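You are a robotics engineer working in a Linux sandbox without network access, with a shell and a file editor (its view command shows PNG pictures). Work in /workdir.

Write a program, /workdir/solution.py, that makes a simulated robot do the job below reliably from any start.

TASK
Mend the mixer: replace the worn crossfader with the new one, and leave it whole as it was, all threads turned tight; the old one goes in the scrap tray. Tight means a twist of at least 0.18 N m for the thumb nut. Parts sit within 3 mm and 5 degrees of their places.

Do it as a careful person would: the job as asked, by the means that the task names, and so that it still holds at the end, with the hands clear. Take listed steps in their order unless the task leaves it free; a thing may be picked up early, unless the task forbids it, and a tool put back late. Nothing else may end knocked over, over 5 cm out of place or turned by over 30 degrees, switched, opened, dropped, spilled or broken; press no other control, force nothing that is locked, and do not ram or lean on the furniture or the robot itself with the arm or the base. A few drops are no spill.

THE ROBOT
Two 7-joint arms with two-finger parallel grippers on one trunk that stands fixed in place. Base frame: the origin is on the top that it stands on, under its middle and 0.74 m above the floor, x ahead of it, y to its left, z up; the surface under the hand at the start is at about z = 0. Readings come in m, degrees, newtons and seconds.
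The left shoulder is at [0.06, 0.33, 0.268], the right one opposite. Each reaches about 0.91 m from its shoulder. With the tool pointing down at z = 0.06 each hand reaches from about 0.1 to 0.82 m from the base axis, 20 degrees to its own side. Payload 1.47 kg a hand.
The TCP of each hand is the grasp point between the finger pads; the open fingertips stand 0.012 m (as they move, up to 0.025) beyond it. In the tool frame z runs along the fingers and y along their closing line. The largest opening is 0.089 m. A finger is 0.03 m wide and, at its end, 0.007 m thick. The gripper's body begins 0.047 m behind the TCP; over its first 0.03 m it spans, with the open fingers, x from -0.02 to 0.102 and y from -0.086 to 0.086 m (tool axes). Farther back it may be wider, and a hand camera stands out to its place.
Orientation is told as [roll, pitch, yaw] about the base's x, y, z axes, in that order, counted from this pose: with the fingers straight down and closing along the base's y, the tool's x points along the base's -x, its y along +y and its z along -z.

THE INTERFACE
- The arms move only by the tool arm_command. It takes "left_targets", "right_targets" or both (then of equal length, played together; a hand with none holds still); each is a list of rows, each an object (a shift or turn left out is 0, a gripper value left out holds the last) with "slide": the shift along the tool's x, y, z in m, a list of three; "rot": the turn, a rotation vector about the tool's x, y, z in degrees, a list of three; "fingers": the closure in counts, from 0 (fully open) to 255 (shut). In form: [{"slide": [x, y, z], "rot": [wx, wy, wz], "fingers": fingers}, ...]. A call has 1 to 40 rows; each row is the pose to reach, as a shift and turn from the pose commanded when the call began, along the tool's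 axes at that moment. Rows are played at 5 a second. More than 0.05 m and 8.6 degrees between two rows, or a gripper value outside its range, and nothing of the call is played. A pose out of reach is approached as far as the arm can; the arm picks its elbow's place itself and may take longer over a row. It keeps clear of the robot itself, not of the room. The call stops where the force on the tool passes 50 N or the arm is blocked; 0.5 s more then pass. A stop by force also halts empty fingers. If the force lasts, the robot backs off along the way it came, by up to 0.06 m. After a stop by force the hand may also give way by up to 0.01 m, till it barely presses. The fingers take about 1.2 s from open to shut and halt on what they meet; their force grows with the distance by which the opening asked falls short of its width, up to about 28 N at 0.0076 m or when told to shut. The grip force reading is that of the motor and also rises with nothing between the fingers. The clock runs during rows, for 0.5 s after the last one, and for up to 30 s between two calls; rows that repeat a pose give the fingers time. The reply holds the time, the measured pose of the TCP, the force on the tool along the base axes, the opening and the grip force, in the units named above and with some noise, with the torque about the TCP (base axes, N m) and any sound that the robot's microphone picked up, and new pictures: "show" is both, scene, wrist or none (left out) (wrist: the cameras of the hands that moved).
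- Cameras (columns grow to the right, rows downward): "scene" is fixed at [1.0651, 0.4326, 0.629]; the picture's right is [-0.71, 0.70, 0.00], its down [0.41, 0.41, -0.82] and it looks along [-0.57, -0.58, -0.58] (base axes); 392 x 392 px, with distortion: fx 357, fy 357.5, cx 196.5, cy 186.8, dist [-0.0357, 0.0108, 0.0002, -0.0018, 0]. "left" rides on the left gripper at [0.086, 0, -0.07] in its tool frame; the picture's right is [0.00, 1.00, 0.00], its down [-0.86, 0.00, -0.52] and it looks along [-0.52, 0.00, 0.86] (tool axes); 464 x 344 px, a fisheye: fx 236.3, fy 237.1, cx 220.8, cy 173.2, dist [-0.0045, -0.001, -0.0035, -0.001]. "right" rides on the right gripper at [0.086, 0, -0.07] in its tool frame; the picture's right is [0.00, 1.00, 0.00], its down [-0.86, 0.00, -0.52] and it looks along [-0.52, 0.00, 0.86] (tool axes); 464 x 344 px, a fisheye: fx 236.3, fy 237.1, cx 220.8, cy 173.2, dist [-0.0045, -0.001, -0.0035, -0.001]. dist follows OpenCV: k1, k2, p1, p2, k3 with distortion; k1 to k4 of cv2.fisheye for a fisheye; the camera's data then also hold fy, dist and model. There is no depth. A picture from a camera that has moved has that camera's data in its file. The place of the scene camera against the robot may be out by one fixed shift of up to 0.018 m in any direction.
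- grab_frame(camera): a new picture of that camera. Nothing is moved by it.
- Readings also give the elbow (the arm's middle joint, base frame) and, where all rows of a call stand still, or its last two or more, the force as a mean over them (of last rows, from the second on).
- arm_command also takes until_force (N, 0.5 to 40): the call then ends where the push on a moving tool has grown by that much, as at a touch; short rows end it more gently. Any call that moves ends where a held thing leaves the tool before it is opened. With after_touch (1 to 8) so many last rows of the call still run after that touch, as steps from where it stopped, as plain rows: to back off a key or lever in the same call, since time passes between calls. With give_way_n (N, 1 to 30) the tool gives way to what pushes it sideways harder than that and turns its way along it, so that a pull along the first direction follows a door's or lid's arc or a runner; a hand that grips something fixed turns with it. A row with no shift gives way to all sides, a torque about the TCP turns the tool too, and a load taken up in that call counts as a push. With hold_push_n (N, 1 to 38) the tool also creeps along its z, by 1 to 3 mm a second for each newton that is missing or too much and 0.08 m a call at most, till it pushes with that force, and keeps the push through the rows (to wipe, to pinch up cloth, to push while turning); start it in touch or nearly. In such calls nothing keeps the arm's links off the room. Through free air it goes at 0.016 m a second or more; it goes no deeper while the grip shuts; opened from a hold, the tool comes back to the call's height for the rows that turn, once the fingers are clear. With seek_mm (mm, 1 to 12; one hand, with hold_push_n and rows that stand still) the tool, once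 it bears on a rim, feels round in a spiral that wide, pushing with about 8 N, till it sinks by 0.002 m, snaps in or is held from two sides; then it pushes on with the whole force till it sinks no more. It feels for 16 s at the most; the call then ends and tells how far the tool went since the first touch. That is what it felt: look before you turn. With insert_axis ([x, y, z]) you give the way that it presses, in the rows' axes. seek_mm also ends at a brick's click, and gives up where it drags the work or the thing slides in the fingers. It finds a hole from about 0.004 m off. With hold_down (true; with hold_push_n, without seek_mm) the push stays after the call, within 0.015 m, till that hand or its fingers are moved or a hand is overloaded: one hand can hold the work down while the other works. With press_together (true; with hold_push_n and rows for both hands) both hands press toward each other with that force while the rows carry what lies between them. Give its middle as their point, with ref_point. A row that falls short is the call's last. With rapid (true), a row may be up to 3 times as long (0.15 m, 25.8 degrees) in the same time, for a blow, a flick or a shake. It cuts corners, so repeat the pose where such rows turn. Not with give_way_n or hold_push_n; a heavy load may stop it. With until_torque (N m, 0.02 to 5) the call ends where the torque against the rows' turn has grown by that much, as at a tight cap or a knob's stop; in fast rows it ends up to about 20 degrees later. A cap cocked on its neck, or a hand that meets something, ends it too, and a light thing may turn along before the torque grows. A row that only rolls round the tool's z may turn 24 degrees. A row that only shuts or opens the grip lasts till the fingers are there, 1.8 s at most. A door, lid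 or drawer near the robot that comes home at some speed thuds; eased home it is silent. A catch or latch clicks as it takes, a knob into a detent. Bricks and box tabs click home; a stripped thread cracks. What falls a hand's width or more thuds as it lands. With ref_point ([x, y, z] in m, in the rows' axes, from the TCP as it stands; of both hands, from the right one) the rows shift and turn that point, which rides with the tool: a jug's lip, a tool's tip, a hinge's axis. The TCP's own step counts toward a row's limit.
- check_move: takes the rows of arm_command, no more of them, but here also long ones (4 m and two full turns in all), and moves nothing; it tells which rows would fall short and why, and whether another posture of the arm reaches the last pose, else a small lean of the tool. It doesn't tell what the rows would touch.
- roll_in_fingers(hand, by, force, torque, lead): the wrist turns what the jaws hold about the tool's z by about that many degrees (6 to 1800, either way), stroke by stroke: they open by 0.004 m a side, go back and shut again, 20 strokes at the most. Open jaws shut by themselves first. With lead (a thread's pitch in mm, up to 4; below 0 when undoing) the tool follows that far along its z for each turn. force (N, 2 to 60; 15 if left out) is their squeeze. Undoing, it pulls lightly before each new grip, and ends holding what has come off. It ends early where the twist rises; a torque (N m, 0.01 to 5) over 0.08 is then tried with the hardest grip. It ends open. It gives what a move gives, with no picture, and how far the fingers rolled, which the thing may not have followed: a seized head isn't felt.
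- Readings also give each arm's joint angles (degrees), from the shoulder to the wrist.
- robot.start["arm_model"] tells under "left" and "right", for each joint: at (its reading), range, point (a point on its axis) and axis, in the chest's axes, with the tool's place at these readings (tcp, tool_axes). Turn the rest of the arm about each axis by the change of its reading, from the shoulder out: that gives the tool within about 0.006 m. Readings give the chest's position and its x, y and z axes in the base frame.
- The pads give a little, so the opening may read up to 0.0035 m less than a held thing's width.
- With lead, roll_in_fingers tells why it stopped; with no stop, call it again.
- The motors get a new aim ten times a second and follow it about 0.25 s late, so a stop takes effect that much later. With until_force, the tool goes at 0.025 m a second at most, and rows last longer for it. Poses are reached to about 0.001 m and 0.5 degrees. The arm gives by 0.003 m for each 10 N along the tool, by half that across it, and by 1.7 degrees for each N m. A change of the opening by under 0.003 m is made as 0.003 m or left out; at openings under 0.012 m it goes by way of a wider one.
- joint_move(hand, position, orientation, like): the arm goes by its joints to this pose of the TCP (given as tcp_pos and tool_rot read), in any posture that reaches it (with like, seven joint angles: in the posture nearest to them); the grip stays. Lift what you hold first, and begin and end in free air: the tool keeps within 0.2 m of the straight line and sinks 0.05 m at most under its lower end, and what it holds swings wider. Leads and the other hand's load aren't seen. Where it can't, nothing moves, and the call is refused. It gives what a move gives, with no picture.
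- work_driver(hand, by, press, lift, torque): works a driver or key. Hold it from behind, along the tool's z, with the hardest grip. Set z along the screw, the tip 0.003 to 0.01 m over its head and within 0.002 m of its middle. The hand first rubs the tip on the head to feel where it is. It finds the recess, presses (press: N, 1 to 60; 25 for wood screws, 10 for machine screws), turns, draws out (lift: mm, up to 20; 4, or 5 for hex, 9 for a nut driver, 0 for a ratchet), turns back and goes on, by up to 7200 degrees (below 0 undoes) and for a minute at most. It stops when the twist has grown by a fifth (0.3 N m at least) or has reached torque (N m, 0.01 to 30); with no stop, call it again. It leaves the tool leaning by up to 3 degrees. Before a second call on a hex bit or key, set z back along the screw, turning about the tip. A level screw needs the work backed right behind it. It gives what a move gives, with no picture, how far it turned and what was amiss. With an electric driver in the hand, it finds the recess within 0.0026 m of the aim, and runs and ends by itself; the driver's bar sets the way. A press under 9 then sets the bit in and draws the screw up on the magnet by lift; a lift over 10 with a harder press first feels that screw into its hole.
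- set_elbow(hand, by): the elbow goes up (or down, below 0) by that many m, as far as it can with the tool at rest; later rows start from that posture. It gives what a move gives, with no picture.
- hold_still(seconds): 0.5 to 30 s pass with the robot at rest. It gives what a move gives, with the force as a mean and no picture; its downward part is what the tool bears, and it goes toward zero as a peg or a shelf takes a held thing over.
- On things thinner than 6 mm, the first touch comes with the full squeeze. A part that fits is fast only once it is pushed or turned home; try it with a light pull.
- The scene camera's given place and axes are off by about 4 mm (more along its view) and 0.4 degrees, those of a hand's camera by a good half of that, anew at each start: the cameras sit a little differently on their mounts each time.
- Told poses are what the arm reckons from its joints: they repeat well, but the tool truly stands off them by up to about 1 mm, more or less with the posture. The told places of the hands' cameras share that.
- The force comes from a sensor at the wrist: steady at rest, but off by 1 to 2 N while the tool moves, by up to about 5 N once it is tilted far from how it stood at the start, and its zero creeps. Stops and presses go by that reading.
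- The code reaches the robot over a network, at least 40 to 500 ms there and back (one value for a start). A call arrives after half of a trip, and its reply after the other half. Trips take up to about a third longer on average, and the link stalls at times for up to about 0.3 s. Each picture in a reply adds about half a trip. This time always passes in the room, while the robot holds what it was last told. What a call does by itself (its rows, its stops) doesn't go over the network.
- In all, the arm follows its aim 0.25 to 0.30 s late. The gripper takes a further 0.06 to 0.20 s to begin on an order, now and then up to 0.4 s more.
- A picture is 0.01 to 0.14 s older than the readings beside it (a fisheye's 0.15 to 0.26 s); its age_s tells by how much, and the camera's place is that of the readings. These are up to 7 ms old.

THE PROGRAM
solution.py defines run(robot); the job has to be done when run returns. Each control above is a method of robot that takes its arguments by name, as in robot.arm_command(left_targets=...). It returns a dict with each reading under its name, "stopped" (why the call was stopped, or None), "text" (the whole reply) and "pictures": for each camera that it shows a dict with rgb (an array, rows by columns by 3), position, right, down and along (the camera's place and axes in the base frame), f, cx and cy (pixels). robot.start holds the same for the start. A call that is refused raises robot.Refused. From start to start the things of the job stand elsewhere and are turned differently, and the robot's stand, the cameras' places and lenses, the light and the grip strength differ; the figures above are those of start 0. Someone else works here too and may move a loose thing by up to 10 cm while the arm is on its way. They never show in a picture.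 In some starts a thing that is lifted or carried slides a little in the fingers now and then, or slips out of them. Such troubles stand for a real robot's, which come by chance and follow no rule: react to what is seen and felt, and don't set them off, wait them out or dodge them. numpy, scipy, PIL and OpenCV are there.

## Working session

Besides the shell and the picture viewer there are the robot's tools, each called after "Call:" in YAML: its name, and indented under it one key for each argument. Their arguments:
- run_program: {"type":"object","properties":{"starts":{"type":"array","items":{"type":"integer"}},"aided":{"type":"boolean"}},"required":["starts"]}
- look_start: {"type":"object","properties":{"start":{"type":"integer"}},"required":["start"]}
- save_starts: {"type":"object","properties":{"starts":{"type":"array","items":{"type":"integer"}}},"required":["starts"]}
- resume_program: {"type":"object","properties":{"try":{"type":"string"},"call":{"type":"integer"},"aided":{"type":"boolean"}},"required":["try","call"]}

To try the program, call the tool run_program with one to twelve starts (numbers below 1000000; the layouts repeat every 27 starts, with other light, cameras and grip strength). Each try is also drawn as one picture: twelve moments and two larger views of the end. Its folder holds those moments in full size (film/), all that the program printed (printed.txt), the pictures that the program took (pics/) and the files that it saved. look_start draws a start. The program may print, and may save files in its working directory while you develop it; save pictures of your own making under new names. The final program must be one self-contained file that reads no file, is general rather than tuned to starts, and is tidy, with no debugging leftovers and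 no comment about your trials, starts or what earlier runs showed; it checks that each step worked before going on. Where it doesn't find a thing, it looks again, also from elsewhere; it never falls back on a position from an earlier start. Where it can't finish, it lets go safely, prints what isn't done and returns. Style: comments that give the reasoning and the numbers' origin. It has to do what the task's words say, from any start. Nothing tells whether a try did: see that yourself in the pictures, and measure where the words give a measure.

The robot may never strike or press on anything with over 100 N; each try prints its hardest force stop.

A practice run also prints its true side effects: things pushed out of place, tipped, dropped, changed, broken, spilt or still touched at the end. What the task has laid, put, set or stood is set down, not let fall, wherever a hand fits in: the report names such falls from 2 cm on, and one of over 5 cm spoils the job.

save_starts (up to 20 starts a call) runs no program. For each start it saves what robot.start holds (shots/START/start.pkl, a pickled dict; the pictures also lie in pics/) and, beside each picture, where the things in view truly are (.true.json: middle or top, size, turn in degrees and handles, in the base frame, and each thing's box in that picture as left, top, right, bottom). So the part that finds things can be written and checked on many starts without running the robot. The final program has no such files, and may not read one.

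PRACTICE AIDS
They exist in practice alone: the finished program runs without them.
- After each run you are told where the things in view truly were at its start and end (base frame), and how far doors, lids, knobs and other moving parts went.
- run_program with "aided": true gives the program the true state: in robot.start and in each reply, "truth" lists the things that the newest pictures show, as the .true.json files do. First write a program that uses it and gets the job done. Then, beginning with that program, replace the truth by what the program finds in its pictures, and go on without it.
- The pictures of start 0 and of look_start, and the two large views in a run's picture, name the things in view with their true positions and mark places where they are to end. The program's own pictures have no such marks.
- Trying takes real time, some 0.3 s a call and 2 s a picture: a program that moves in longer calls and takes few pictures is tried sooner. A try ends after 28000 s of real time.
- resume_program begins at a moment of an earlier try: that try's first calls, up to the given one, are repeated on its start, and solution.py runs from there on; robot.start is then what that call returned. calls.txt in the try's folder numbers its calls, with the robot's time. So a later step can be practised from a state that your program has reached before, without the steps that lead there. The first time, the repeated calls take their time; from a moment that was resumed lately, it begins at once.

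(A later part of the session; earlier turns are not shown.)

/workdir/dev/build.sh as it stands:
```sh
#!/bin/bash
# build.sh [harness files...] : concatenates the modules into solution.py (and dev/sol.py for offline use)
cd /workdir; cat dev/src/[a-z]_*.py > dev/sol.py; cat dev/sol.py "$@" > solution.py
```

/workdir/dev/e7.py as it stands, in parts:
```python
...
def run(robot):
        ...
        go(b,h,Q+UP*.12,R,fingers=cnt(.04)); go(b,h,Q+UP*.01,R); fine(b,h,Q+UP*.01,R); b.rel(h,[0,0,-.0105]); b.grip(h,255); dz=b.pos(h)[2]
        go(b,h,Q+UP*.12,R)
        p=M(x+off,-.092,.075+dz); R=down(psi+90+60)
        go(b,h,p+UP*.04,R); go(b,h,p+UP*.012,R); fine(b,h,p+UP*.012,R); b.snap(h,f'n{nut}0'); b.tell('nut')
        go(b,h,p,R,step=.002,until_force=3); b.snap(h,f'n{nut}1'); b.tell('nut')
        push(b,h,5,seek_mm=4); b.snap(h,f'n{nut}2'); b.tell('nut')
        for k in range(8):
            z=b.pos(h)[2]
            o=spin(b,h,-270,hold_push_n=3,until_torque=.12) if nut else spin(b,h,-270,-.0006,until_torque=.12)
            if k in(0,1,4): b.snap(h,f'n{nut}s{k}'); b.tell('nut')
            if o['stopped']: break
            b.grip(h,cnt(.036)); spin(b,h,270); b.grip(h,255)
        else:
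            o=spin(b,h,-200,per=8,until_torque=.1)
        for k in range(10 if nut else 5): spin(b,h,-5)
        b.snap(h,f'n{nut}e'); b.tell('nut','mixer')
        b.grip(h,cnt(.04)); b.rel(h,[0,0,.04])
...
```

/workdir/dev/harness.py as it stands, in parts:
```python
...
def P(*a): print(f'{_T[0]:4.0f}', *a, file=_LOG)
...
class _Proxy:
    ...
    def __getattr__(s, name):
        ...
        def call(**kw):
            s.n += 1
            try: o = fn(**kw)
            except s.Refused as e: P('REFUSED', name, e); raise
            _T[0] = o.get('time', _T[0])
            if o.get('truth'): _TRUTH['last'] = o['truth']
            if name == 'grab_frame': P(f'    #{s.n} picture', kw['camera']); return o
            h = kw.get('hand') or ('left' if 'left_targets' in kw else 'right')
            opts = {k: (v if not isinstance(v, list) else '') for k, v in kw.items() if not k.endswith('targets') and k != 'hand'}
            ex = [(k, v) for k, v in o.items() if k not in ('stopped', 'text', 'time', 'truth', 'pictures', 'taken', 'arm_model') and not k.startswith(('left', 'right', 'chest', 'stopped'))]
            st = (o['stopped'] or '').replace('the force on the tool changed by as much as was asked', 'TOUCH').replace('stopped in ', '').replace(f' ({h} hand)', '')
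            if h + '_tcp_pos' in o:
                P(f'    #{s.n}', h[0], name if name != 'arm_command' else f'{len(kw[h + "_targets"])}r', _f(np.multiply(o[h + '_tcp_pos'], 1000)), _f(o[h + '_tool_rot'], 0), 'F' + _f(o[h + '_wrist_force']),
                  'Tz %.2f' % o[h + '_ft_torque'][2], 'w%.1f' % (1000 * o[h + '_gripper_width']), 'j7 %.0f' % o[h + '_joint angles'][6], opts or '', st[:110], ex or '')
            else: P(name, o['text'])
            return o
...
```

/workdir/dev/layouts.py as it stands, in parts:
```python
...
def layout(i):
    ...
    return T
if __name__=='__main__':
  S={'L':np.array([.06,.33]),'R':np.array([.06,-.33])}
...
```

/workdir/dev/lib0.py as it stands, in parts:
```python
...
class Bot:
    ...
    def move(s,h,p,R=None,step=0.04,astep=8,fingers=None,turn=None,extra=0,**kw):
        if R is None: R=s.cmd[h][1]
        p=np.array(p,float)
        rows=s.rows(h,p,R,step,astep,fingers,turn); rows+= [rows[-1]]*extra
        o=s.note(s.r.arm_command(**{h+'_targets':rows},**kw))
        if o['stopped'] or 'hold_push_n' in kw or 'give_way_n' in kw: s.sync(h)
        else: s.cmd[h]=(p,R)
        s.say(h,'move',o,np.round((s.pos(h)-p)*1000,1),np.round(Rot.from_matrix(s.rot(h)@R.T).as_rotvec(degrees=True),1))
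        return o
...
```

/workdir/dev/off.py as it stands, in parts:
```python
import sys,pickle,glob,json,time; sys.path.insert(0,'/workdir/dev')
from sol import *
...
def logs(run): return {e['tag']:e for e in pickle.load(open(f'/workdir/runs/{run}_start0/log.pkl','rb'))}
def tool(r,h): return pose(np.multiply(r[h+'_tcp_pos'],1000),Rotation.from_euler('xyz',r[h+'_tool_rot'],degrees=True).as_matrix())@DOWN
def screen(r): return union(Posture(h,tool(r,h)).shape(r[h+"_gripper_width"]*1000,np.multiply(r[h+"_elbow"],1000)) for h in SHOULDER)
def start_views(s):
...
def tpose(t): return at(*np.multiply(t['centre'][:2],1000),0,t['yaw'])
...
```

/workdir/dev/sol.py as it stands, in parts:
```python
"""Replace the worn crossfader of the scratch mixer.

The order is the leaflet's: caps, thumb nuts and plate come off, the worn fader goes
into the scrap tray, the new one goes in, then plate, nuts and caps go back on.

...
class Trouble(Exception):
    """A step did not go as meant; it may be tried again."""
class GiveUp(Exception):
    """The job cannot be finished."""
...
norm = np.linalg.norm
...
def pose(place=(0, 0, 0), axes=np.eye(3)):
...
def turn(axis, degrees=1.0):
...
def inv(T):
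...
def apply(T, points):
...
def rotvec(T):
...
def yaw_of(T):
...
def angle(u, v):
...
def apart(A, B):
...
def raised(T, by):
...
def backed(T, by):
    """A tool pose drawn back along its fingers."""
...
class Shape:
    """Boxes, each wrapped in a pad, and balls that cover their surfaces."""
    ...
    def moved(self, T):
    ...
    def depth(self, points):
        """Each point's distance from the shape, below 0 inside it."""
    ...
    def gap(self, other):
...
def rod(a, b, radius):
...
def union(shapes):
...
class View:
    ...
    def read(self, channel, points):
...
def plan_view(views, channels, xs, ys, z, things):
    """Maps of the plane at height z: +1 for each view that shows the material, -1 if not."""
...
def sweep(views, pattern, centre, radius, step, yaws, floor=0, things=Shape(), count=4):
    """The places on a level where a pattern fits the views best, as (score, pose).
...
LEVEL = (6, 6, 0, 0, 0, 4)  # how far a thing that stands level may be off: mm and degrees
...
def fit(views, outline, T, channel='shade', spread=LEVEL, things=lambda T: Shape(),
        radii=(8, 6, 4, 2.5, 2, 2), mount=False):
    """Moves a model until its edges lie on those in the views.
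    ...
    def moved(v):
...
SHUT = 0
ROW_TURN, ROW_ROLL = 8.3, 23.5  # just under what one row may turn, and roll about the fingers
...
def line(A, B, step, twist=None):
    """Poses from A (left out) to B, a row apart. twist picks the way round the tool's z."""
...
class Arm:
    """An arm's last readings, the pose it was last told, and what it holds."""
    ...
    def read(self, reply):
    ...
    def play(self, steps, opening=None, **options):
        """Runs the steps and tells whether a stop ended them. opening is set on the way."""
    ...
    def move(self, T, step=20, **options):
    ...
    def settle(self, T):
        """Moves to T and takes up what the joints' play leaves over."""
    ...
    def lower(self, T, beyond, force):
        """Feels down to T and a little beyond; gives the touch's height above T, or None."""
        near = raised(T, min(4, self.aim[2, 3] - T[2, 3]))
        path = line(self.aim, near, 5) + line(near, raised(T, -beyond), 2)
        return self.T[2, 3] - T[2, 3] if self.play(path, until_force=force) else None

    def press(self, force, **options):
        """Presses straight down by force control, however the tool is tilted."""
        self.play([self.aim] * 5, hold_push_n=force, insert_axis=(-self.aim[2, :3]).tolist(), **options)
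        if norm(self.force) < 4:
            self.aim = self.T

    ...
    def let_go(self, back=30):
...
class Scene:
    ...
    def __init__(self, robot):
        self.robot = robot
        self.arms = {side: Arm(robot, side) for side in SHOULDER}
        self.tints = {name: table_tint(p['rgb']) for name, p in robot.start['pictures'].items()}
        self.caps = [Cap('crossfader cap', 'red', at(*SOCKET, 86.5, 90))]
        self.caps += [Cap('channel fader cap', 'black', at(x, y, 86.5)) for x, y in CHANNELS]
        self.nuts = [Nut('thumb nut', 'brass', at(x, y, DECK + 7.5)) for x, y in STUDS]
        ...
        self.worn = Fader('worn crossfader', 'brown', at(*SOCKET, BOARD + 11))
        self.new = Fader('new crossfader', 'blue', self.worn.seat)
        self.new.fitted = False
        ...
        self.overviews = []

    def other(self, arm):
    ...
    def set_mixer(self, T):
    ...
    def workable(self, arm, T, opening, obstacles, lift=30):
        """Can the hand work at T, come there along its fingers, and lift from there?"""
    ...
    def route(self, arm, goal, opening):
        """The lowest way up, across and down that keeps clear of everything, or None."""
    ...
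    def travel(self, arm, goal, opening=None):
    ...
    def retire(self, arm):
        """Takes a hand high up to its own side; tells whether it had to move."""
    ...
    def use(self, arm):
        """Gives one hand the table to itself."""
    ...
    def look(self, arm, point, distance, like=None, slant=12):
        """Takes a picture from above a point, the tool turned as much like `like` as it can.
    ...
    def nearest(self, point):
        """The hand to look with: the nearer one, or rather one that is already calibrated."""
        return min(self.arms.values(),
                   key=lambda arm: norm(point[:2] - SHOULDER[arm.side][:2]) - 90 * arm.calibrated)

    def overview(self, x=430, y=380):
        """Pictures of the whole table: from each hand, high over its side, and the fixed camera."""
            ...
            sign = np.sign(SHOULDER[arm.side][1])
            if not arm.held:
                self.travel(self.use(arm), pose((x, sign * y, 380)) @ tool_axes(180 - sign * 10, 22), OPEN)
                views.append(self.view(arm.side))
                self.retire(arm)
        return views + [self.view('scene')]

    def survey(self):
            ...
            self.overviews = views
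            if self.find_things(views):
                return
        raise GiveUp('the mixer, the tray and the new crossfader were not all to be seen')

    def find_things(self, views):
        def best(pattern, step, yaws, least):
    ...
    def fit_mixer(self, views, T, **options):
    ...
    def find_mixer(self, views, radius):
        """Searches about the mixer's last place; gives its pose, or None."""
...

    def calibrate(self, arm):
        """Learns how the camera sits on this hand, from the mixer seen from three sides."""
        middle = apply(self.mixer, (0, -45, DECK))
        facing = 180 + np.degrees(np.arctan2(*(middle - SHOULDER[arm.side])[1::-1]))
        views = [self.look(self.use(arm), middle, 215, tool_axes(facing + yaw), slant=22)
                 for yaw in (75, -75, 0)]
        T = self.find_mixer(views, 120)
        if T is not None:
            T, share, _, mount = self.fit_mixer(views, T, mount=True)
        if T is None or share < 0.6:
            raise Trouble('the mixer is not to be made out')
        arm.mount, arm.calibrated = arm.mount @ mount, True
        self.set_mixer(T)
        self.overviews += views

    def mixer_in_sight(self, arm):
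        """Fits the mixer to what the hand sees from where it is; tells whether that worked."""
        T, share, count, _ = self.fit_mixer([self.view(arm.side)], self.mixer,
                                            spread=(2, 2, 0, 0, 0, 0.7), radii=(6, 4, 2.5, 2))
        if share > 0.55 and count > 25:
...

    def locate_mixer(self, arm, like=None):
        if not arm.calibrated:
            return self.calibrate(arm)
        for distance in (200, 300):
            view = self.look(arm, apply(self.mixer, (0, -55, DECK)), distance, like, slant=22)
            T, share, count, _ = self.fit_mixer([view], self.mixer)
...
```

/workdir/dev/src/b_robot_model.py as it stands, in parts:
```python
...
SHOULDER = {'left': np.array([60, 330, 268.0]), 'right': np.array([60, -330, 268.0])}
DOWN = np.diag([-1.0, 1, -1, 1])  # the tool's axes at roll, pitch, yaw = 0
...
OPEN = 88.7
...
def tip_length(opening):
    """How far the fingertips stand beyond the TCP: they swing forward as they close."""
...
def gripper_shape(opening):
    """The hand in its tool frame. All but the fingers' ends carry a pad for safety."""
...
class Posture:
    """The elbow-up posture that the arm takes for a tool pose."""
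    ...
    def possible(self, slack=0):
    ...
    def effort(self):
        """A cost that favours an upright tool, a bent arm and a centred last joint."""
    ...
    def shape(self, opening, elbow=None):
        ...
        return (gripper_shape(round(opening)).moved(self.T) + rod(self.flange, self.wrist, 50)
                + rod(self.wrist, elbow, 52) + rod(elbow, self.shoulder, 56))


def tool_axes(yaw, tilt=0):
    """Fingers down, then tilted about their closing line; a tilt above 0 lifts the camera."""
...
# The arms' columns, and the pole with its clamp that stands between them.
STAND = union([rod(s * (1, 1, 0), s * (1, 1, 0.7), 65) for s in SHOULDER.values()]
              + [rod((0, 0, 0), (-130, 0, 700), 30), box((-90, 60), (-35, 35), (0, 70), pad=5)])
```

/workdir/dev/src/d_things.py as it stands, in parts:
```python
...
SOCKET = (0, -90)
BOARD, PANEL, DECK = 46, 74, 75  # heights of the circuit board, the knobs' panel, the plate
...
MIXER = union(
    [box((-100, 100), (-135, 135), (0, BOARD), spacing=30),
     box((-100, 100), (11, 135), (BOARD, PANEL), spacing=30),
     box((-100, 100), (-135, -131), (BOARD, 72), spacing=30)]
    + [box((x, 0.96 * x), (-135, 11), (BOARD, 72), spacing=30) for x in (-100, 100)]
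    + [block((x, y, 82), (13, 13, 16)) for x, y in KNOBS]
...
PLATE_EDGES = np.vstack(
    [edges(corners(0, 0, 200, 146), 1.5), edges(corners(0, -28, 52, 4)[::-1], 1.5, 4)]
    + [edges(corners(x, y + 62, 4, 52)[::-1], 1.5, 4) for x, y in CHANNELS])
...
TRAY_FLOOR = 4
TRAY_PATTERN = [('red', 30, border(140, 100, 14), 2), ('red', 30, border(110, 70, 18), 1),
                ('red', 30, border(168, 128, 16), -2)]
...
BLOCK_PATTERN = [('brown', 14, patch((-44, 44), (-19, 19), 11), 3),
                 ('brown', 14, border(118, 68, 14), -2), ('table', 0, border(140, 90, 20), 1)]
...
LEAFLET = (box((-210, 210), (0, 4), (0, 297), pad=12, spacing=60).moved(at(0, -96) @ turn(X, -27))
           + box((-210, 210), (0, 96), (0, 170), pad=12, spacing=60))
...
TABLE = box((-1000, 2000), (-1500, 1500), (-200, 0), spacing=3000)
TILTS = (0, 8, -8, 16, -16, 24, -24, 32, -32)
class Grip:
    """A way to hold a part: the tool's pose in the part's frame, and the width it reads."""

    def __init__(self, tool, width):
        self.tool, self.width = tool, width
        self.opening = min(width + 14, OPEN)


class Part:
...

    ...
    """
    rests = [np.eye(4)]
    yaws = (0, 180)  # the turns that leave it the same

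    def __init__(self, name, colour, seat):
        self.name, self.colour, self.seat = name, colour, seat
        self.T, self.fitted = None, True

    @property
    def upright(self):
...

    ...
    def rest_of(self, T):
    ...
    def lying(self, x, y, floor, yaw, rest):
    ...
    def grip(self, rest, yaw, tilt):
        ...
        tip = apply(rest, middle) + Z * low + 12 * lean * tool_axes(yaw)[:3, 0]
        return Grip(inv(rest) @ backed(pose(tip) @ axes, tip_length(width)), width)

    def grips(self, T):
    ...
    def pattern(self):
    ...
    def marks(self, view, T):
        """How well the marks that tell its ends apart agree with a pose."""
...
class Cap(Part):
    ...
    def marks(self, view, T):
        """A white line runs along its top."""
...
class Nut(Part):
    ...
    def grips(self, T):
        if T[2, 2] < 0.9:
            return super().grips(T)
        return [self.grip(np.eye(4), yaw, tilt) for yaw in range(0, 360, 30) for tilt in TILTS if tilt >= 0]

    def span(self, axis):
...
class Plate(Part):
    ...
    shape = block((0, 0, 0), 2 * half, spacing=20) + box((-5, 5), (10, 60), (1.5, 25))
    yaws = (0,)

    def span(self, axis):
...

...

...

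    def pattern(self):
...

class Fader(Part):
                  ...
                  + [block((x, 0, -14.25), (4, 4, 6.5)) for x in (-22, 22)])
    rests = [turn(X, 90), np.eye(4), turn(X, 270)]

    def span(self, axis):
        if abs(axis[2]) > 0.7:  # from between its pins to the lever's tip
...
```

```bash
cd /workdir/dev/src; python3 - <<'E'
s=open('b_robot_model.py').read()
s=s.replace("""                + rod(self.wrist, elbow, 52) + rod(elbow, self.shoulder, 56))""",
"""                + rod(self.wrist, elbow, 52) + rod(elbow, (elbow + self.shoulder) / 2, 56))""")
s=s.replace("rod(s * (1, 1, 0), s * (1, 1, 0.7), 65)","rod(s * (1, 1, 0), s, 65)")
open('b_robot_model.py','w').write(s)
s=open('d_things.py').read()
s=s.replace("""    def __init__(self, tool, width):
        self.tool, self.width = tool, width
""","""    def __init__(self, tool, width, tilt):
        self.tool, self.width, self.tilt = tool, width, tilt
""").replace("tip_length(width)), width)","tip_length(width)), width, tilt)")
s=s.replace("""    yaws = (0, 180)  # the turns that leave it the same
""","""    yaws = (0, 180)  # the turns that leave it the same
    distance = 150  # for a close look
""").replace("""    yaws = (0,)
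""","""    yaws, distance = (0,), 230
""")
s=s.replace("""    rests = [turn(X, 90), np.eye(4), turn(X, 270)]
""","""    rests = [turn(X, 90), np.eye(4), turn(X, 270)]
    distance = 180
""")
s=s.replace("""        if T[2, 2] < 0.9:
            return super().grips(T)
        return [self.grip(np.eye(4), yaw, tilt) for yaw in range(0, 360, 30) for tilt in TILTS if tilt >= 0]
""","""        if T[2, 2] < 0.9:
            return super().grips(T)
        return [self.grip(np.eye(4), yaw, tilt) for yaw in range(0, 360, 30) for tilt in TILTS if tilt >= 0]
""")
open('d_things.py','w').write(s)
s=open('f_scene.py').read()
a=s.index("    def calibrate(self, arm):"); b=s.index("    def mixer_in_sight")
s=s[:a]+'''    def calibrate(self, arm):
        """Learns how the camera sits on this hand, from the mixer seen from several sides."""
        second = self.other(arm).calibrated  # then the mixer's place is already known well
        middle = apply(self.mixer, (0, -45, DECK))
        facing = 180 + np.degrees(np.arctan2(*(middle - SHOULDER[arm.side])[1::-1]))
        views = [self.look(self.use(arm), middle, 215, tool_axes(facing + yaw), slant=22)
                 for yaw in ((60, -60) if second else (75, -75, 0))]
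        T = self.find_mixer(views, 120)
        if T is not None:
            known = second and apart(T, self.mixer) < 8
            T, share, _, mount = self.fit_mixer(views, self.mixer if known else T, mount=True,
                                                spread=(0.3, 0.3, 0, 0, 0, 0.2) if known else LEVEL)
        if T is None or share < 0.6:
            raise Trouble('the mixer is not to be made out')
        arm.mount, arm.calibrated = arm.mount @ mount, True
        self.set_mixer(T)
        self.overviews += views

'''+s[b:]
s=s.replace("""        if not arm.calibrated:
            return self.calibrate(arm)
        for distance in (200, 300):
            view = self.look(arm, apply""","""        for distance in (200, 300):
            view = self.look(self.use(arm), apply""")
s=s.replace('''        """The hand to look with: the nearer one, or rather one that is already calibrated."""
        return min(self.arms.values(),
                   key=lambda arm: norm(point[:2] - SHOULDER[arm.side][:2]) - 90 * arm.calibrated)
''','''        return min(self.arms.values(), key=lambda arm: norm(point[:2] - SHOULDER[arm.side][:2]))
''')
s=s.replace("""            if not arm.held:
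                self.travel(self.use(arm), pose((x, sign * y, 380)) @ tool_axes(180 - sign * 10, 22), OPEN)
                views.append(self.view(arm.side))
                self.retire(arm)
""","""            if not arm.held:
                self.travel(arm, pose((x, sign * y, 380)) @ tool_axes(180 - sign * 10, 22), OPEN)
                views.append(self.view(arm.side))
""")
s=s.replace("""            if self.find_things(views):
                return
""","""            if self.find_things(views):
                first = self.nearest(apply(self.mixer, (*SOCKET, 0)))
                self.calibrate(first)
                return self.calibrate(self.other(first))
""")
s+='''
    def locate_tray(self, arm):
        for distance in (250, 380):
            view = self.look(arm, self.tray[:3, 3], distance, slant=18)
            score, T = sweep([view], TRAY_PATTERN, self.tray[:3, 3], 140, 3, np.arange(0, 180, 4),
                             things=MIXER.moved(self.mixer), count=1)[0]
            if score > 0.3:
                self.tray = T
            if score > 0.65:
                return
        raise Trouble('the scrap tray is not to be made out')

    def floor_at(self, point):
        """The height of what a loose part would lie on there."""
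        def within(T, length, width):
            return T is not None and np.all(np.abs(apply(inv(T), point)[:2]) < (length / 2, width / 2))

        if within(self.mixer, 200, 270):
            return DECK if self.plate.fitted or apply(inv(self.mixer), point)[1] > 11 else BOARD
        return TRAY_FLOOR if within(self.tray, 150, 110) else 14 if within(self.block, 100, 50) else 0

    def candidates(self, part, views, centre, radius):
        """Where the views show something of the part's colour and size, best first."""
        others = [p.T for p in self.parts if p is not part and p.T is not None and p.colour == part.colour]
        if part.colour == 'brass':
            others += [self.mixer @ nut.seat for nut in self.nuts if not self.plate.fitted]
        yaws = np.arange(0, 360 if part is self.plate else 180, 8) if part.half[0] > 20 else [0]
        found = []
        for floor in {0, DECK, DECK if self.plate.fitted else BOARD}:
            hiding = LEAFLET.moved(self.leaflet) + (Shape() if floor else MIXER.moved(self.mixer))
            for score, T in sweep(views, part.pattern(), centre, radius, max(2, radius / 100), yaws,
                                  floor, hiding, count=5):
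                level = self.floor_at(T[:3, 3])
                if (score > 0.35 and abs(level - floor) < 15
                        and all(norm((T - other)[:2, 3]) > 14 for other in others)):
                    found.append((score, raised(T, level - floor)))
        return [T for _, T in sorted(found, key=lambda item: -item[0])]

    def recognise(self, part, views, starts):
        """Fits the part from each starting pose; gives the best as (score, pose)."""
        things, results = self.things(part), [(0, None)]
        for T in starts:
            T, share, count, _ = fit(views, part.outline, T, part.colour, (6, 6, 0, 0, 0, 25),
                                     lambda T: things, (6, 4, 2.5, 2))
            if count > 12:
                results.append((share + np.mean([part.marks(view, T) for view in views]), T))
        return max(results, key=lambda result: result[0])

    def find(self, part, arm, like=None):
        """Looks closely where the part was last; if it is not there, farther and farther about."""
        def search(place):
            view = self.look(self.use(arm), place, part.distance, like, part.distance / 12)
            score, T = self.recognise(part, [view], [part.T] if part.settled else [])
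            if score < 0.85:
                near = self.candidates(part, [view], place, 60)[:2]
                yaws = (0, 180) if part.half[0] > 20 else (0, 45, 90, 135)
                score, T = self.recognise(part, [view], [
                    part.lying(*T[:3, 3], yaw_of(T) + yaw, rest)
                    for T in near for rest in part.rests for yaw in yaws])
            if score > 0.7:
                part.T, part.settled = T, True
            return score > 0.7

        last = part.T[:3, 3]
        if search(last):
            return
        part.settled = False
        for wide in (False, True):
            views = self.overview() if wide else [self.look(arm, last, 330, like, slant=22)]
            for T in self.candidates(part, views, (450, 0) if wide else last, 600 if wide else 200)[:3]:
                arm = self.nearest(T[:3, 3])
                if search(T[:3, 3] + 10 * Z):
                    return
        raise Trouble(f'the {part.name} is not to be found')

    def check_hold(self, arm):
        """Sees whether a large part has slid in the fingers: along them, across, or by turning."""
        part, view = arm.held, self.view(arm.side)
        view.T = inv(arm.T) @ view.T
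        view.screen = gripper_shape(round(arm.width))
        T, share, count, _ = fit([view], part.outline, inv(arm.grip.tool), part.colour, (3, 0.5, 3, 0.3, 4, 0.5))
        if share > 0.6 and count > 20:
            arm.grip.tool = inv(T)
            part.T = arm.T @ T
'''
open('f_scene.py','w').write(s)
s=open('d_things.py').read()
s=s.replace("""        self.T, self.fitted = None, True
""","""        self.T, self.fitted = None, True
        self.settled = False  # it was set down, or seen closely, at T
""")
open('d_things.py','w').write(s)
E
cat > g_job.py <<'E'


# --------------------------------------------------------------------------- the job

TIGHT = 0.26  # the 0.18 asked for, with room for the sensor's noise and zero
PUSH = 30  # to click a part home; at about 35 N it would slide in the fingers


class Job(Scene):

    def __init__(self, robot):
        super().__init__(robot)
        self.plate_place = None

    def holder(self, part):
        return next((arm for arm in self.arms.values() if arm.held is part), None)

    # ---- choosing

    def choices(self, part, T, usable=None, arms=None):
        """The hands and grips that can take the part at T, the easiest first."""
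        obstacles, options = self.obstacles(part), []
        for arm, grip in product(arms or self.arms.values(), part.grips(T)):
            posture = Posture(arm.side, T @ grip.tool)
            if posture.possible():
                options.append((posture.effort() + posture.stretch / 40, arm, grip))
        for _, arm, grip in sorted(options, key=lambda option: option[0]):
            if (self.workable(arm, T @ grip.tool, grip.opening, obstacles)
                    and (usable is None or usable(arm, grip))):
                yield arm, grip

    def first_workable(self, arm, grip, part, poses, lift=30):
        obstacles = self.obstacles(part)
        return next((T for T in poses if self.workable(arm, T @ grip.tool, grip.opening, obstacles, lift)), None)

    def seat_for(self, arm, grip, part):
        """The part's pose on the mixer that this grip can reach, or None."""
        if (part.seat @ grip.tool)[2, 2] > -0.8:
            return None
        return self.first_workable(arm, grip, part, [self.mixer @ part.seat @ turn(Z, a) for a in part.yaws])

    def tray_spot(self, arm, grip):
        """A pose of the worn fader in the tray that this grip can reach, or None."""
        poses = [self.tray @ self.worn.lying(x, y, TRAY_FLOOR, yaw, turn(X, lean))
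                 for x, y in ((0, 0), (15, 0), (-15, 0), (0, 18), (0, -18))
                 for lean in (90, 270, 0, 15, -15) for yaw in (0, 180)]
        return self.first_workable(arm, grip, self.worn, poses, lift=45)

    def stroke(self, arm, grip, nut):
        """The widest range of the nut's yaw that this grip can turn it through."""
        obstacles, seat = self.obstacles(nut), self.mixer @ nut.seat
        free = [self.workable(arm, seat @ turn(Z, a) @ grip.tool, grip.opening, obstacles, lift=20)
                for a in range(0, 360, 10)]
        runs = [(next((n for n in range(36) if not free[(i + n) % 36]), 28), i) for i in range(36)]
        length, first = max(runs)
        return 10 * first, 10 * (first + min(length, 28) - 1)

    def nut_grip(self, nut):
        """The hand and tilt that turn a nut fastest. Only an upright tool can simply roll."""
        options = []
        for arm in self.arms.values():
            for tilt in (0, 8, 16, 24, 32):
                grip = nut.grip(np.eye(4), 0, tilt)
                low, high = self.stroke(arm, grip, nut)
                if high - low >= 60:  # a new grip takes some 4 s
                    seconds = 4 / (high - low) + 0.4 / (ROW_TURN if tilt else ROW_ROLL)
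                    stretch = Posture(arm.side, nut.T @ turn(Z, (low + high) / 2) @ grip.tool).stretch
                    options.append((seconds + stretch / 1e5 + tilt / 2000, arm, grip))
                    if high - low > 200:
                        break
        if not options:
            raise GiveUp('no hand can turn a thumb nut')
        return min(options, key=lambda option: option[0])[1:]

    def parking(self, arm, grip, part, T, accept=None):
        """A free place on the table, as near as may be, for a part that is held as at T."""
        xs, ys = np.arange(0, 900, 10), np.arange(-700, 700, 10)
        things = self.things(part)
        if part is not self.plate and self.plate.fitted and self.plate_place is not None:
            things += self.plate.shape.moved(self.plate_place)
        table = plan_view(self.overviews, ['table'], xs, ys, 0, self.things())['table'] > 0
        cells = np.array(list(product(xs, ys, [10])), float)
        # Room to the table's edge and to other things; the tall ones need more, for the hand.
        room = np.minimum.reduce([
            10 * cv2.distanceTransform(np.pad(table, 1).astype(np.uint8), cv2.DIST_L2, 5)[1:-1, 1:-1].ravel(),
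            things.depth(cells), (things + STAND).depth(cells + 60 * Z) - 25])
        need = 90 if part is self.plate else part.half[0] + 32
        away = norm(cells[:, :2] - SHOULDER[arm.side][:2], axis=1)
        cost = norm(cells[:, :2] - T[:2, 3], axis=1) + 3 * np.maximum(away - 630, 0) - np.minimum(room - need, 20)
        order = [i for i in np.argsort(cost) if room[i] > need and 230 < away[i] < 690]
        rest = part.rest_of(T)
        yaw, obstacles = yaw_of(T @ inv(rest)), things + STAND + TABLE
        for i in order[:600:2]:
            for by in sorted(range(-180, 180, 15), key=abs):
                spot = part.lying(*cells[i, :2], 0, yaw + by, rest)
                if part is self.plate:
                    rim = np.rint((apply(spot, PLATE_EDGES[::4, :3])[:, :2] - (xs[0], ys[0])) / 10).astype(int)
                    if np.take(room, rim @ (len(ys), 1), mode='clip').min() < 15:
                        continue
                if (Posture(arm.side, spot @ grip.tool).possible(slack=-12)
                        and self.workable(arm, spot @ grip.tool, grip.opening, obstacles, lift=90)
                        and (accept is None or accept(spot))):
                    return spot
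        return None

    def meeting(self, giver, grip, part, usable):
        """Where in the air the other hand can take a fader over: (its pose, the new grip), or None."""
        taker, obstacles = self.other(giver), self.obstacles(part)
        held = gripper_shape(round(grip.opening)).moved(grip.tool)
        takes = [take for rest in part.rests for take in part.grips(rest)
                 if take.width in (18, 76) and take.width != grip.width
                 and min(gripper_shape(round(take.opening)).moved(backed(take.tool, back)).gap(held)
                         for back in (0, 30)) > 3]
        takes = sorted((take for take in takes if usable(taker, take)), key=lambda take: abs(take.tilt))[:3]
        for take, z in product(takes, (90, 130, 180, 240, 320)):
            options = []
            for yaw, roll in product(range(0, 360, 15), (45, -45, 32, -32, 58, -58)):
                axes = turn(Z, yaw) @ turn(X, roll)
                ways = [(axes @ g.tool)[:3, 2] for g in (grip, take)]
                # The hands point down and towards each other.
                if max(way[2] for way in ways) > -0.4 or ways[0][1] * SHOULDER[giver.side][1] > -60:
                    continue
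                for x, y in product(range(250, 700, 70), range(-280, 281, 70)):
                    T = pose((x, y, z)) @ axes
                    pair = [Posture(giver.side, T @ grip.tool)]
                    if pair[0].possible(slack=-12):
                        pair.append(Posture(taker.side, T @ take.tool))
                        if pair[1].possible(slack=-12):
                            options.append((sum(p.effort() for p in pair) + self.floor_at(T[:3, 3]), T))
            for _, T in sorted(options, key=lambda option: option[0]):
                ends = [Posture(arm.side, backed(T @ g.tool, back))
                        for back in (0, 70) for arm, g in ((giver, grip), (taker, take))]
                if all(end.possible() and end.shape(OPEN).gap(obstacles) > 18 for end in ends):
                    return T, take
        return None

    # ---- taking and putting

    def grasp(self, arm, grip, part, T=None):
        """Closes the fingers on a part that stands at T."""
        T = part.T if T is None else T
        goal = T @ grip.tool
        self.approach(arm, grip, part, T)
        if arm.move(goal, 5, until_force=6):
            raise Trouble(f'the fingers met something at the {part.name}')
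        arm.play([SHUT])
        if not -3.5 < arm.width - grip.width < 2.5:
            raise Trouble(f'the fingers did not close on the {part.name}')
        # The fingers centre it and set it straight; along them it lies where it was seen.
        missed = (inv(goal) @ arm.T)[:3, 3] * (1, 0, 1)
        return Grip(grip.tool @ pose(missed), grip.width, grip.tilt)

    def approach(self, arm, grip, part, T):
        goal = backed(T @ grip.tool, 34)
        if apart(arm.aim, goal) > 6:
            self.travel(arm, goal, grip.opening)
        if part.fitted:
            arm.settle(goal)

    def take(self, arm, grip, part):
        arm.held, arm.grip = part, grip
        part.fitted = part.settled = False

    def fetch(self, part, usable=None):
        """Picks up a loose part with a usable grip, first moving it to where there is one."""
        def choose():
            return (next(self.choices(part, part.T, usable), None), next(self.choices(part, part.T), None))

        for _ in range(8):
            arm, grip = next(filter(None, choose()), (self.nearest(part.T[:3, 3]), None))
            self.find(part, arm, grip and part.T @ grip.tool)
            good, some = choose()
            if not some:
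                raise Trouble(f'no hand can get at the {part.name}')
            if (good or some)[0] is not arm:
                continue
            grip = (good or some)[1]
            self.take(arm, self.grasp(self.use(arm), grip, part), part)
            arm.move(raised(arm.aim, 25), 10)
            if good:
                return arm
            self.park(arm, lambda T: next(self.choices(part, T, usable), None))
        raise Trouble(f'the {part.name} cannot be brought into a usable grip')

    def set_down(self, arm, T, height=25):
        part = arm.held
        self.travel(arm, raised(T @ arm.grip.tool, height))
        met = arm.lower(T @ arm.grip.tool, 10, 3.5)
        if met is None or met > 10:
            raise Trouble(f'the {part.name} does not come to rest where it should')
        part.T, part.settled = pose((part.T - T)[:3, 3] * (1, 1, 0)) @ T, True
        arm.let_go()

    def park(self, arm, accept=None):
        spot = self.parking(arm, arm.grip, arm.held, arm.held.T, accept)
        if spot is None:
            spot = self.parking(arm, arm.grip, arm.held, arm.held.T)
        if spot is None:
            raise GiveUp(f'there is no room for the {arm.held.name}')
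        self.set_down(arm, spot)

    def hand_over(self, giver, usable):
        part, taker = giver.held, self.other(giver)
        plan = self.meeting(giver, giver.grip, part, usable)
        if plan is None:
            self.park(giver)
            raise Trouble(f'the hands cannot meet with the {part.name}')
        T, take = plan
        self.use(giver)
        self.travel(giver, T @ giver.grip.tool)
        giver.settle(T @ giver.grip.tool)
        self.travel(taker, backed(T @ take.tool, 70), take.opening)
        grip = self.grasp(taker, take, part)
        giver.held = giver.grip = None
        self.take(taker, grip, part)
        giver.play([OPEN if giver.width > 60 else giver.width + 20])
        giver.move(backed(giver.aim, 70))
        taker.play([taker.aim])
        self.retire(giver)
        return taker

    def hold_down(self, helper, busy):
        """The mixer weighs less than the pulls need: the other hand presses between the knobs."""
        if helper.pressing and helper.shape().gap(busy) > 8:
            return True
        if helper.pressing:
            self.retire(helper)
        options = []
        for y, lean, side, roll in product((25, 50, 80), (15, 25, 35, 45, 55), range(0, 360, 20), (0, 90, 180, 270)):
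            axes = turn(Z, side) @ turn(Y, lean) @ turn(Z, roll) @ DOWN
            tip = apply(self.mixer, (0, y, PANEL + np.abs(axes[2, :2]) @ (15, 7)))
            posture = Posture(helper.side, backed(pose(tip) @ axes, tip_length(0)))
            if posture.possible():
                options.append((posture.effort() + y / 2, posture))
        obstacles = self.obstacles()
        for _, posture in sorted(options, key=lambda option: option[0]):
            near, above = (Posture(helper.side, raised(posture.T, z)) for z in (5, 35))
            if (above.possible(slack=7) and near.shape(0).gap(obstacles) > 4
                    and min(p.shape(0).gap(busy) for p in (near, above)) > 14
                    and self.route(helper, above.T, 0)):
                self.travel(helper, above.T, SHUT)
                helper.pressing = True
                met = helper.lower(posture.T, 8, 4)
                if met is None or abs(met) > 7:
                    raise Trouble('the mixer is not under the helping hand')
                free = helper.force[2]
                for _ in range(3):
                    if helper.force[2] - free < 16:
                        helper.move(raised(helper.aim, -(24 - helper.force[2] + free) / 4), 3)
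                return True
        return False

    # ---- taking apart

    def pull_off(self, part):
        """Draws a cap, the plate or the worn fader straight up from its seat."""
        arm, grip = next(self.choices(part, part.T), (None, None))
        if arm is None:
            raise GiveUp(f'no hand can get at the {part.name}')
        helper = self.other(arm)
        if helper.pressing and part is self.plate:
            self.retire(helper)
        if not helper.pressing:
            self.locate_mixer(arm, part.T @ grip.tool)
        self.approach(self.use(arm), grip, part, part.T)
        if not self.mixer_in_sight(arm):
            self.retire(helper)
            self.locate_mixer(arm, part.T @ grip.tool)
        if part is not self.plate:
            goal = part.T @ grip.tool
            busy = union(Posture(arm.side, T).shape(grip.opening) for T in (goal, backed(goal, 34), raised(goal, 35)))
            self.hold_down(helper, busy)
        self.take(arm, self.grasp(arm, grip, part), part)
        start, free = arm.T, arm.force[2]
        arm.play(line(arm.aim, raised(arm.aim, 24), 3), give_way_n=2)
        if free - arm.force[2] > 7:
            arm.move(start, 4)
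            part.fitted = True
            arm.let_go()
            raise Trouble(f'the {part.name} does not come off')
        arm.aim = arm.T
        arm.move(raised(start, 42), 10)
        return arm

    def arc(self, nut, grip, start, end, height, climb):
        """Tool poses that turn a nut from one yaw to another while it climbs its thread."""
        n = int(abs(end - start) / (ROW_TURN if grip.tilt else ROW_ROLL)) + 1
        return [raised(nut.T, height + climb * f) @ turn(Z, start + (end - start) * f) @ grip.tool
                for f in np.arange(1, n + 1) / n]

    def unscrew(self, nut):
        arm, grip = self.nut_grip(nut)
        self.retire(self.other(arm))
        low, high = self.stroke(arm, grip, nut)
        self.locate_mixer(arm, nut.T @ turn(Z, low) @ grip.tool)
        self.grasp(arm, grip, nut, nut.T @ turn(Z, low))
        height, climb = 0, nut.pitch * (high - low) / 360
        while height < 12 * nut.pitch:  # twice the thread that the stud has
            if arm.play(self.arc(nut, grip, low, high, height, climb)):
                raise Trouble('the hand was stopped while undoing a nut')
            height += climb
            if height > 3 * nut.pitch and not arm.tug():
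                top = raised(nut.T, height) @ turn(Z, high) @ grip.tool
                if not arm.move(raised(top, 14), 3, until_force=6):
                    nut.thread = height
                    self.take(arm, grip, nut)
                    arm.move(raised(top, 32), 10)
                    return arm
            arm.play([grip.opening] + self.arc(nut, grip, high, low, height, 0) + [SHUT])
            if abs(arm.width - grip.width) > 3:
                raise Trouble('the nut is no longer between the fingers')
        raise Trouble('the nut does not come off')

    def free(self, part):
        """Gets a part into a hand from wherever it is."""
        if part.fitted:
            return self.unscrew(part) if part in self.nuts else self.pull_off(part)
        return self.holder(part) or self.fetch(part)

    def put_aside(self, part):
        if self.plate_place is None:  # the largest part chooses first
            arm, grip = next(self.choices(self.plate, self.plate.T), (None, None))
            self.plate_place = arm and self.parking(arm, grip, self.plate, self.plate.T)
            if self.plate_place is None:
                raise GiveUp('the plate cannot be reached, or there is no room for it')
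        self.park(self.free(part))

    def scrap(self, worn):
        def usable(arm, grip):
            return self.tray_spot(arm, grip) is not None

        arm = self.free(worn)
        if self.other(arm).pressing:
            self.retire(self.other(arm))
        if not usable(arm, arm.grip):
            arm = self.hand_over(arm, usable)
        self.locate_tray(arm)
        spot = self.tray_spot(arm, arm.grip)
        if spot is None:
            raise Trouble('the tray is out of reach')
        self.set_down(arm, spot, 45)

    # ---- putting together

    def offer(self, arm, seat_of):
        """Brings the held part over its seat and lowers it until it touches; gives its goal."""
        part = arm.held
        for looked in (False, True):
            self.travel(arm, raised(seat_of() @ arm.grip.tool, part.entry + 14))
            if part is self.plate or looked or self.mixer_in_sight(arm):
                break
            self.locate_mixer(arm)
        if part.half[0] > 20:
            self.check_hold(arm)
        goal = seat_of() @ arm.grip.tool
        arm.settle(raised(goal, part.entry + 5))
        arm.lower(goal, 3, 5 if part is self.plate else 3.5)
        return goal

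    def push_on(self, part):
        """Fits a cap, the new fader or the plate."""
        def usable(arm, grip):
            return self.seat_for(arm, grip, part) is not None

        def passable(arm, grip):
            return usable(arm, grip) or (grip.width == 76 and self.meeting(arm, grip, part, usable))

        def seat():
            T = self.seat_for(arm, arm.grip, part)
            if T is None:
                raise Trouble(f'the seat of the {part.name} is out of reach')
            return T

        if self.holder(part):  # it would not go on as it was held
            self.park(self.holder(part))
        if part is self.plate:  # once in the hand, it hides the mixer
            self.locate_mixer(self.nearest(self.mixer[:3, 3]))
        arm = self.fetch(part, passable if part is self.new else usable)
        if not usable(arm, arm.grip):
            arm = self.hand_over(arm, usable)
        goal = self.offer(arm, seat)
        home = False
        for attempt in range(3):
            if part is self.plate:
                home = arm.T[2, 3] - goal[2, 3] < 2
            if not home:
                arm.press(10 if part is self.plate else PUSH, **({'give_way_n': 2} if attempt == 1 else {'seek_mm': 4}))
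                home = 'snap' in arm.heard or 'click' in arm.heard
        if not home:
            raise Trouble(f'the {part.name} does not go home')
        arm.let_go()
        part.fitted = True
        self.set_mixer(self.mixer)

    def screw_on(self, nut):
        if self.holder(nut):
            self.park(self.holder(nut))
        nut_T, nut.T = nut.T, self.mixer @ nut.seat
        arm, best = self.nut_grip(nut)
        nut.T = nut_T
        self.fetch(nut, lambda a, grip: a is arm and grip.tilt == best.tilt and grip.tool[2, 2] < -0.8)
        low, high = self.stroke(arm, arm.grip, nut)
        goal = self.offer(arm, lambda: self.mixer @ nut.seat @ turn(Z, high))
        arm.press(5, seek_mm=4)
        height = arm.T[2, 3] - goal[2, 3]
        if abs(height - nut.thread) > 1.8:
            raise Trouble('the nut does not drop onto its stud')
        # The stud has centred the nut, so its axis is now known by touch.
        grip, arm.aim = arm.grip, arm.T
        axis = raised(pose((arm.T - goal)[:3, 3]) @ self.mixer @ nut.seat, -height)
        self.tighten(arm, grip, nut, axis, low, high, height)
        arm.let_go()
        self.set_mixer(self.mixer)

    def tighten(self, arm, grip, nut, axis, low, high, height):
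        def twist():  # about the stud, which a tilted tool's TCP lies beside
            return (arm.torque + np.cross(arm.T[:3, 3] - axis[:3, 3], arm.force) / 1000)[2]

        arm.held, yaw, turned, snug, zero = None, high, 0, False, twist()
        thread = 360 * nut.thread / nut.pitch
        while turned < thread + 720:
            nut.T, nut.fitted = axis, True
            if yaw - low < 15:
                arm.play([grip.opening] + self.arc(nut, grip, yaw, high, height, 0) + [SHUT])
                yaw, zero = high, twist() if not snug else zero
                if abs(arm.width - grip.width) > 3:
                    raise Trouble('the nut is no longer between the fingers')
            by = 5 if snug else yaw - low
            path = self.arc(nut, grip, yaw, yaw - by, height, -nut.pitch * by / 360)
            if turned + by > thread - 300 and not snug:  # slowly where it may come to bear
                path = [T for k in range(0, int(by), 8)
                        for T in self.arc(nut, grip, yaw, yaw - min(k + 8, by), height, -nut.pitch * k / 360)[-1:]]
            stopped = arm.play(path, **({} if snug else {'until_torque': 0.12}))
            if stopped:
                by = (yaw - yaw_of(inv(axis) @ arm.T @ inv(grip.tool)) + 10) % 360 - 10
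            yaw, turned, height = yaw - by, turned + by, height - nut.pitch * by / 360
            if twist() - zero > TIGHT:
                return
            snug = 4 if stopped or twist() - zero > 0.08 else max(snug - 1, 0)
        raise Trouble('the nut does not tighten')

    # ---- the whole

    def recover(self):
        """Brings both hands into free air after trouble."""
        for arm in self.arms.values():
            part = arm.held
            if part and arm.width < arm.grip.width - 5:
                place = part.T[:3, 3]
                part.T = part.lying(*place[:2], self.floor_at(place), yaw_of(part.T), part.rest_of(part.T))
                arm.held = None
            if arm.pressing:
                self.retire(arm)
            elif arm.held:
                arm.move(raised(arm.aim, 30), 8)
            elif arm.T[2, 3] < 300:
                arm.let_go()

    def attempt(self, step, *arguments):
        for tries_left in reversed(range(5)):
            try:
                return step(*arguments)
            except (Trouble, self.robot.Refused) as trouble:
                if not tries_left:
                    raise GiveUp(trouble)
                print('Trying again:', trouble)
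                try:
                    self.recover()
                except Trouble:
                    self.recover()

    def steps(self):
        return ([(f'take off a {part.name}', self.put_aside, part) for part in (*self.caps, *self.nuts)]
                + [('take off the plate', self.put_aside, self.plate),
                   ('put the worn crossfader in the tray', self.scrap, self.worn),
                   ('fit the new crossfader', self.push_on, self.new),
                   ('put the plate back', self.push_on, self.plate)]
                + [('tighten a thumb nut', self.screw_on, nut) for nut in self.nuts]
                + [(f'put a {cap.name} back', self.push_on, cap) for cap in self.caps[::-1]])

    def finish(self):
        """Sets down whatever is still held and draws both hands back."""
        for arm in self.arms.values():
            try:
                if arm.held:
                    self.recover()
                if arm.held:
                    self.park(arm)
                self.retire(arm)
            except (Trouble, GiveUp, self.robot.Refused) as trouble:
                print(f'The {arm.side} hand is not clear:', trouble)


def run(robot):
    job = Job(robot)
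    steps = job.steps()
    try:
        job.attempt(job.survey)
        while steps:
            job.attempt(*steps[0][1:])
            steps.pop(0)
        print('The crossfader is replaced.')
    except GiveUp as reason:
        print(f'Stopped: {reason}. Not done:', '; '.join(name for name, *_ in steps))
    job.finish()
E
cat > ../mock.py <<'E'
"""Kinematic stand-in for the robot: checks the planning on every layout without the simulator."""
import sys; sys.path.insert(0,'/workdir/dev')
from off import *
import sol, traceback
class Mock:
    class Refused(Exception): pass
    def __init__(s,n):
        s.start,s.views=start_views(n); s.start=dict(s.start); s.r=dict(s.start); s.T={h:tool(s.start,h) for h in SHOULDER}; s.t=0; s.job=None; s.tz=0; s.calls=0
    def reply(s,h,stopped=None,**kw):
        T=s.T[h]; P=Posture(h,T); r=s.r
        r.update({h+'_tcp_pos':T[:3,3]/1000,h+'_tool_rot':Rotation.from_matrix((T@DOWN)[:3,:3]).as_euler('xyz',degrees=True),h+'_elbow':P.elbow/1000,h+'_joint angles':[0]*6+[P.spin*(1 if h=='left' else -1)]})
        s.calls+=1; return {**r,'stopped':stopped,**kw}
    def set_elbow(s,hand,by): return s.reply(hand)
    def arm_command(s,left_targets=None,right_targets=None,**o):
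        h='left' if left_targets else 'right'; rows=left_targets or right_targets; assert len(rows)<=40
        T0=prev=s.T[h]; s.t+=.8
        for r in rows:
            T=T0@pose(np.multiply(r['slide'],1000))@turn(r['rot']); w=rotvec(inv(prev)@T)
            assert apart(T,prev)<=50 and (norm(w)<=8.6 or (norm(w[:2])<.1 and norm(w)<=24)),(apart(T,prev),w)
            s.t+=max(.2,apart(T,prev)/25 if 'until_force' in o else 0); prev=T
            if 'fingers' in r: s.r[h+'_gripper_width']=max(OPEN*(1-r['fingers']/255),s.stop.get(h,0) if r['fingers']==255 else 0)/1000; s.t+=.6
        s.T[h]=prev; return s.reply(h,heard='snap' if 'hold_push_n' in o else None)
def trial(n,verbose=False):
    L=layout(n); rob=Mock(n); rob.stop={}; job=Job(rob); notes=[]; t0=time.time()
    def survey():
        job.leaflet=tpose(L['leaflet']); job.set_mixer(tpose(L['scratch mixer'])); job.tray=tpose(L['scrap tray'])
        job.block=sweep(rob.views,BLOCK_PATTERN,(500,0),600,6,np.arange(0,180,10),things=job.things())[0][1]
        t=L['new crossfader']; job.new.T=pose(np.multiply(t['centre'],1000)*(1,1,0)+Z*9)@turn(Z,t['yaw'])@turn(X,90)@pose(Z*-6); job.overviews=rob.views
        for arm in job.arms.values(): arm.move(raised(arm.aim,max(380-arm.aim[2,3],0)),40)
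        job.overview(); a=job.nearest(apply(job.mixer,(*SOCKET,0))); job.calibrate(a); job.calibrate(job.other(a)); job.overviews=rob.views
    job.survey=survey; job.view=lambda *a:None
    job.find_mixer=lambda v,r:job.mixer; job.fit_mixer=lambda v,T,**k:(job.mixer,1,99,np.eye(4)); job.check_hold=lambda a:None
    job.recognise=lambda part,v,st:(1,part.T); job.locate_tray=lambda arm:job.look(arm,job.tray[:3,3],250,slant=18)
    g0=job.grasp
    def grasp(arm,grip,part,T=None):
        rob.stop[arm.side]=grip.width; notes.append(f'{arm.side[0].upper()}{grip.tilt or ""}'+('e' if grip.width==76 else 'x' if grip.width==40.5 else '')); return g0(arm,grip,part,T)
    job.grasp=grasp
    def lower(arm,T,beyond,force):
        if arm.held in job.nuts and T[2,3]>70: T=raised(T,4.8)
        arm.move(T,5,until_force=3); return 0
    Arm.lower=lower
    tugs=[0]
    def tug(arm): rob.t+=1.2; n=job.nuts[0] if job.nuts[0].fitted else job.nuts[1]; return arm.T[2,3]<(n.T@n.grip(np.eye(4),0,job.nut_tilt).tool)[2,3]+4.8
    Arm.tug=tug; ng=job.nut_grip
    def nut_grip(n):
        a,g=ng(n); job.nut_tilt=g.tilt; lo,hi=job.stroke(a,g,n); notes.append(f'<{hi-lo}>'); return a,g
    job.nut_grip=nut_grip
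    def tighten(arm,grip,nut,axis,low,high,height): nut.fitted=True; rob.t+=2170*(4/(high-low)+.4/(ROW_TURN if grip.tilt else ROW_ROLL))
    job.tighten=tighten; h0=job.hold_down
    def hold(helper,busy):
        was=helper.pressing and helper.aim; rob.stop[helper.side]=0; f=rob.r
        p0=helper.move; helper.move=lambda T,step=20,**k:None if step==3 else p0(T,step,**k)
        r=h0(helper,busy); del helper.move
        notes.append('NOHELP' if not r else '' if was is helper.aim else f'h{angle(helper.aim[:3,2],-Z):.0f}'); return r
    job.hold_down=hold; ho=job.hand_over
    def hand(g,u): a=ho(g,u); notes.append('@%d,%d,%d'%tuple(a.held.T[:3,3])); return a
    job.hand_over=hand
    try:
        job.survey()
        for name,step,part in job.steps(): notes.append('|'); step(part)
        job.finish(); res='ok'
    except Exception as e:
        res=f'FAIL {type(e).__name__} {e}'
        if verbose or not isinstance(e,(Trouble,GiveUp)): traceback.print_exc(limit=-4)
    print(n,res,f'{rob.t:.0f}s cpu {time.time()-t0:.0f}',' '.join(x for x in notes if x).replace(' | ','|'),flush=True)
    return job
if __name__=='__main__':
    from multiprocessing import Pool
    ns=[int(a) for a in sys.argv[1:]] or [i for i in range(27) if i!=17]
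    if len(ns)==1: trial(ns[0],True)
    else:
        with Pool(2) as p: 
            class _N:
                pass
            def f(n): trial(n)
            import os
        pid=os.fork()
        for n in ns[pid>0::2]: trial(n)
        if pid: os.wait()
E
cd /workdir; dev/build.sh; export OMP_NUM_THREADS=1 OPENBLAS_NUM_THREADS=1; timeout 500 python3 dev/mock.py 0
```

```text
0 FAIL AttributeError 'NoneType' object has no attribute 'glaring' 39s cpu 2 |Traceback (most recent call last):
  File "/workdir/dev/mock.py", line 60, in trial
    for name,step,part in job.steps(): notes.append('|'); step(part)
                                                          ~~~~^^^^^^
  File "/workdir/dev/sol.py", line 1456, in put_aside
    self.plate_place = arm and self.parking(arm, grip, self.plate, self.plate.T)
                               ~~~~~~~~~~~~^^^^^^^^^^^^^^^^^^^^^^^^^^^^^^^^^^^^^
  File "/workdir/dev/sol.py", line 1214, in parking
    table = plan_view(self.overviews, ['table'], xs, ys, 0, self.things())['table'] > 0
            ~~~~~~~~~^^^^^^^^^^^^^^^^^^^^^^^^^^^^^^^^^^^^^^^^^^^^^^^^^^^^^
  File "/workdir/dev/sol.py", line 342, in plan_view
    for view in [view for view in views if not view.glaring] or views:
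                                               ^^^^^^^^^^^^
AttributeError: 'NoneType' object has no attribute 'glaring'
```

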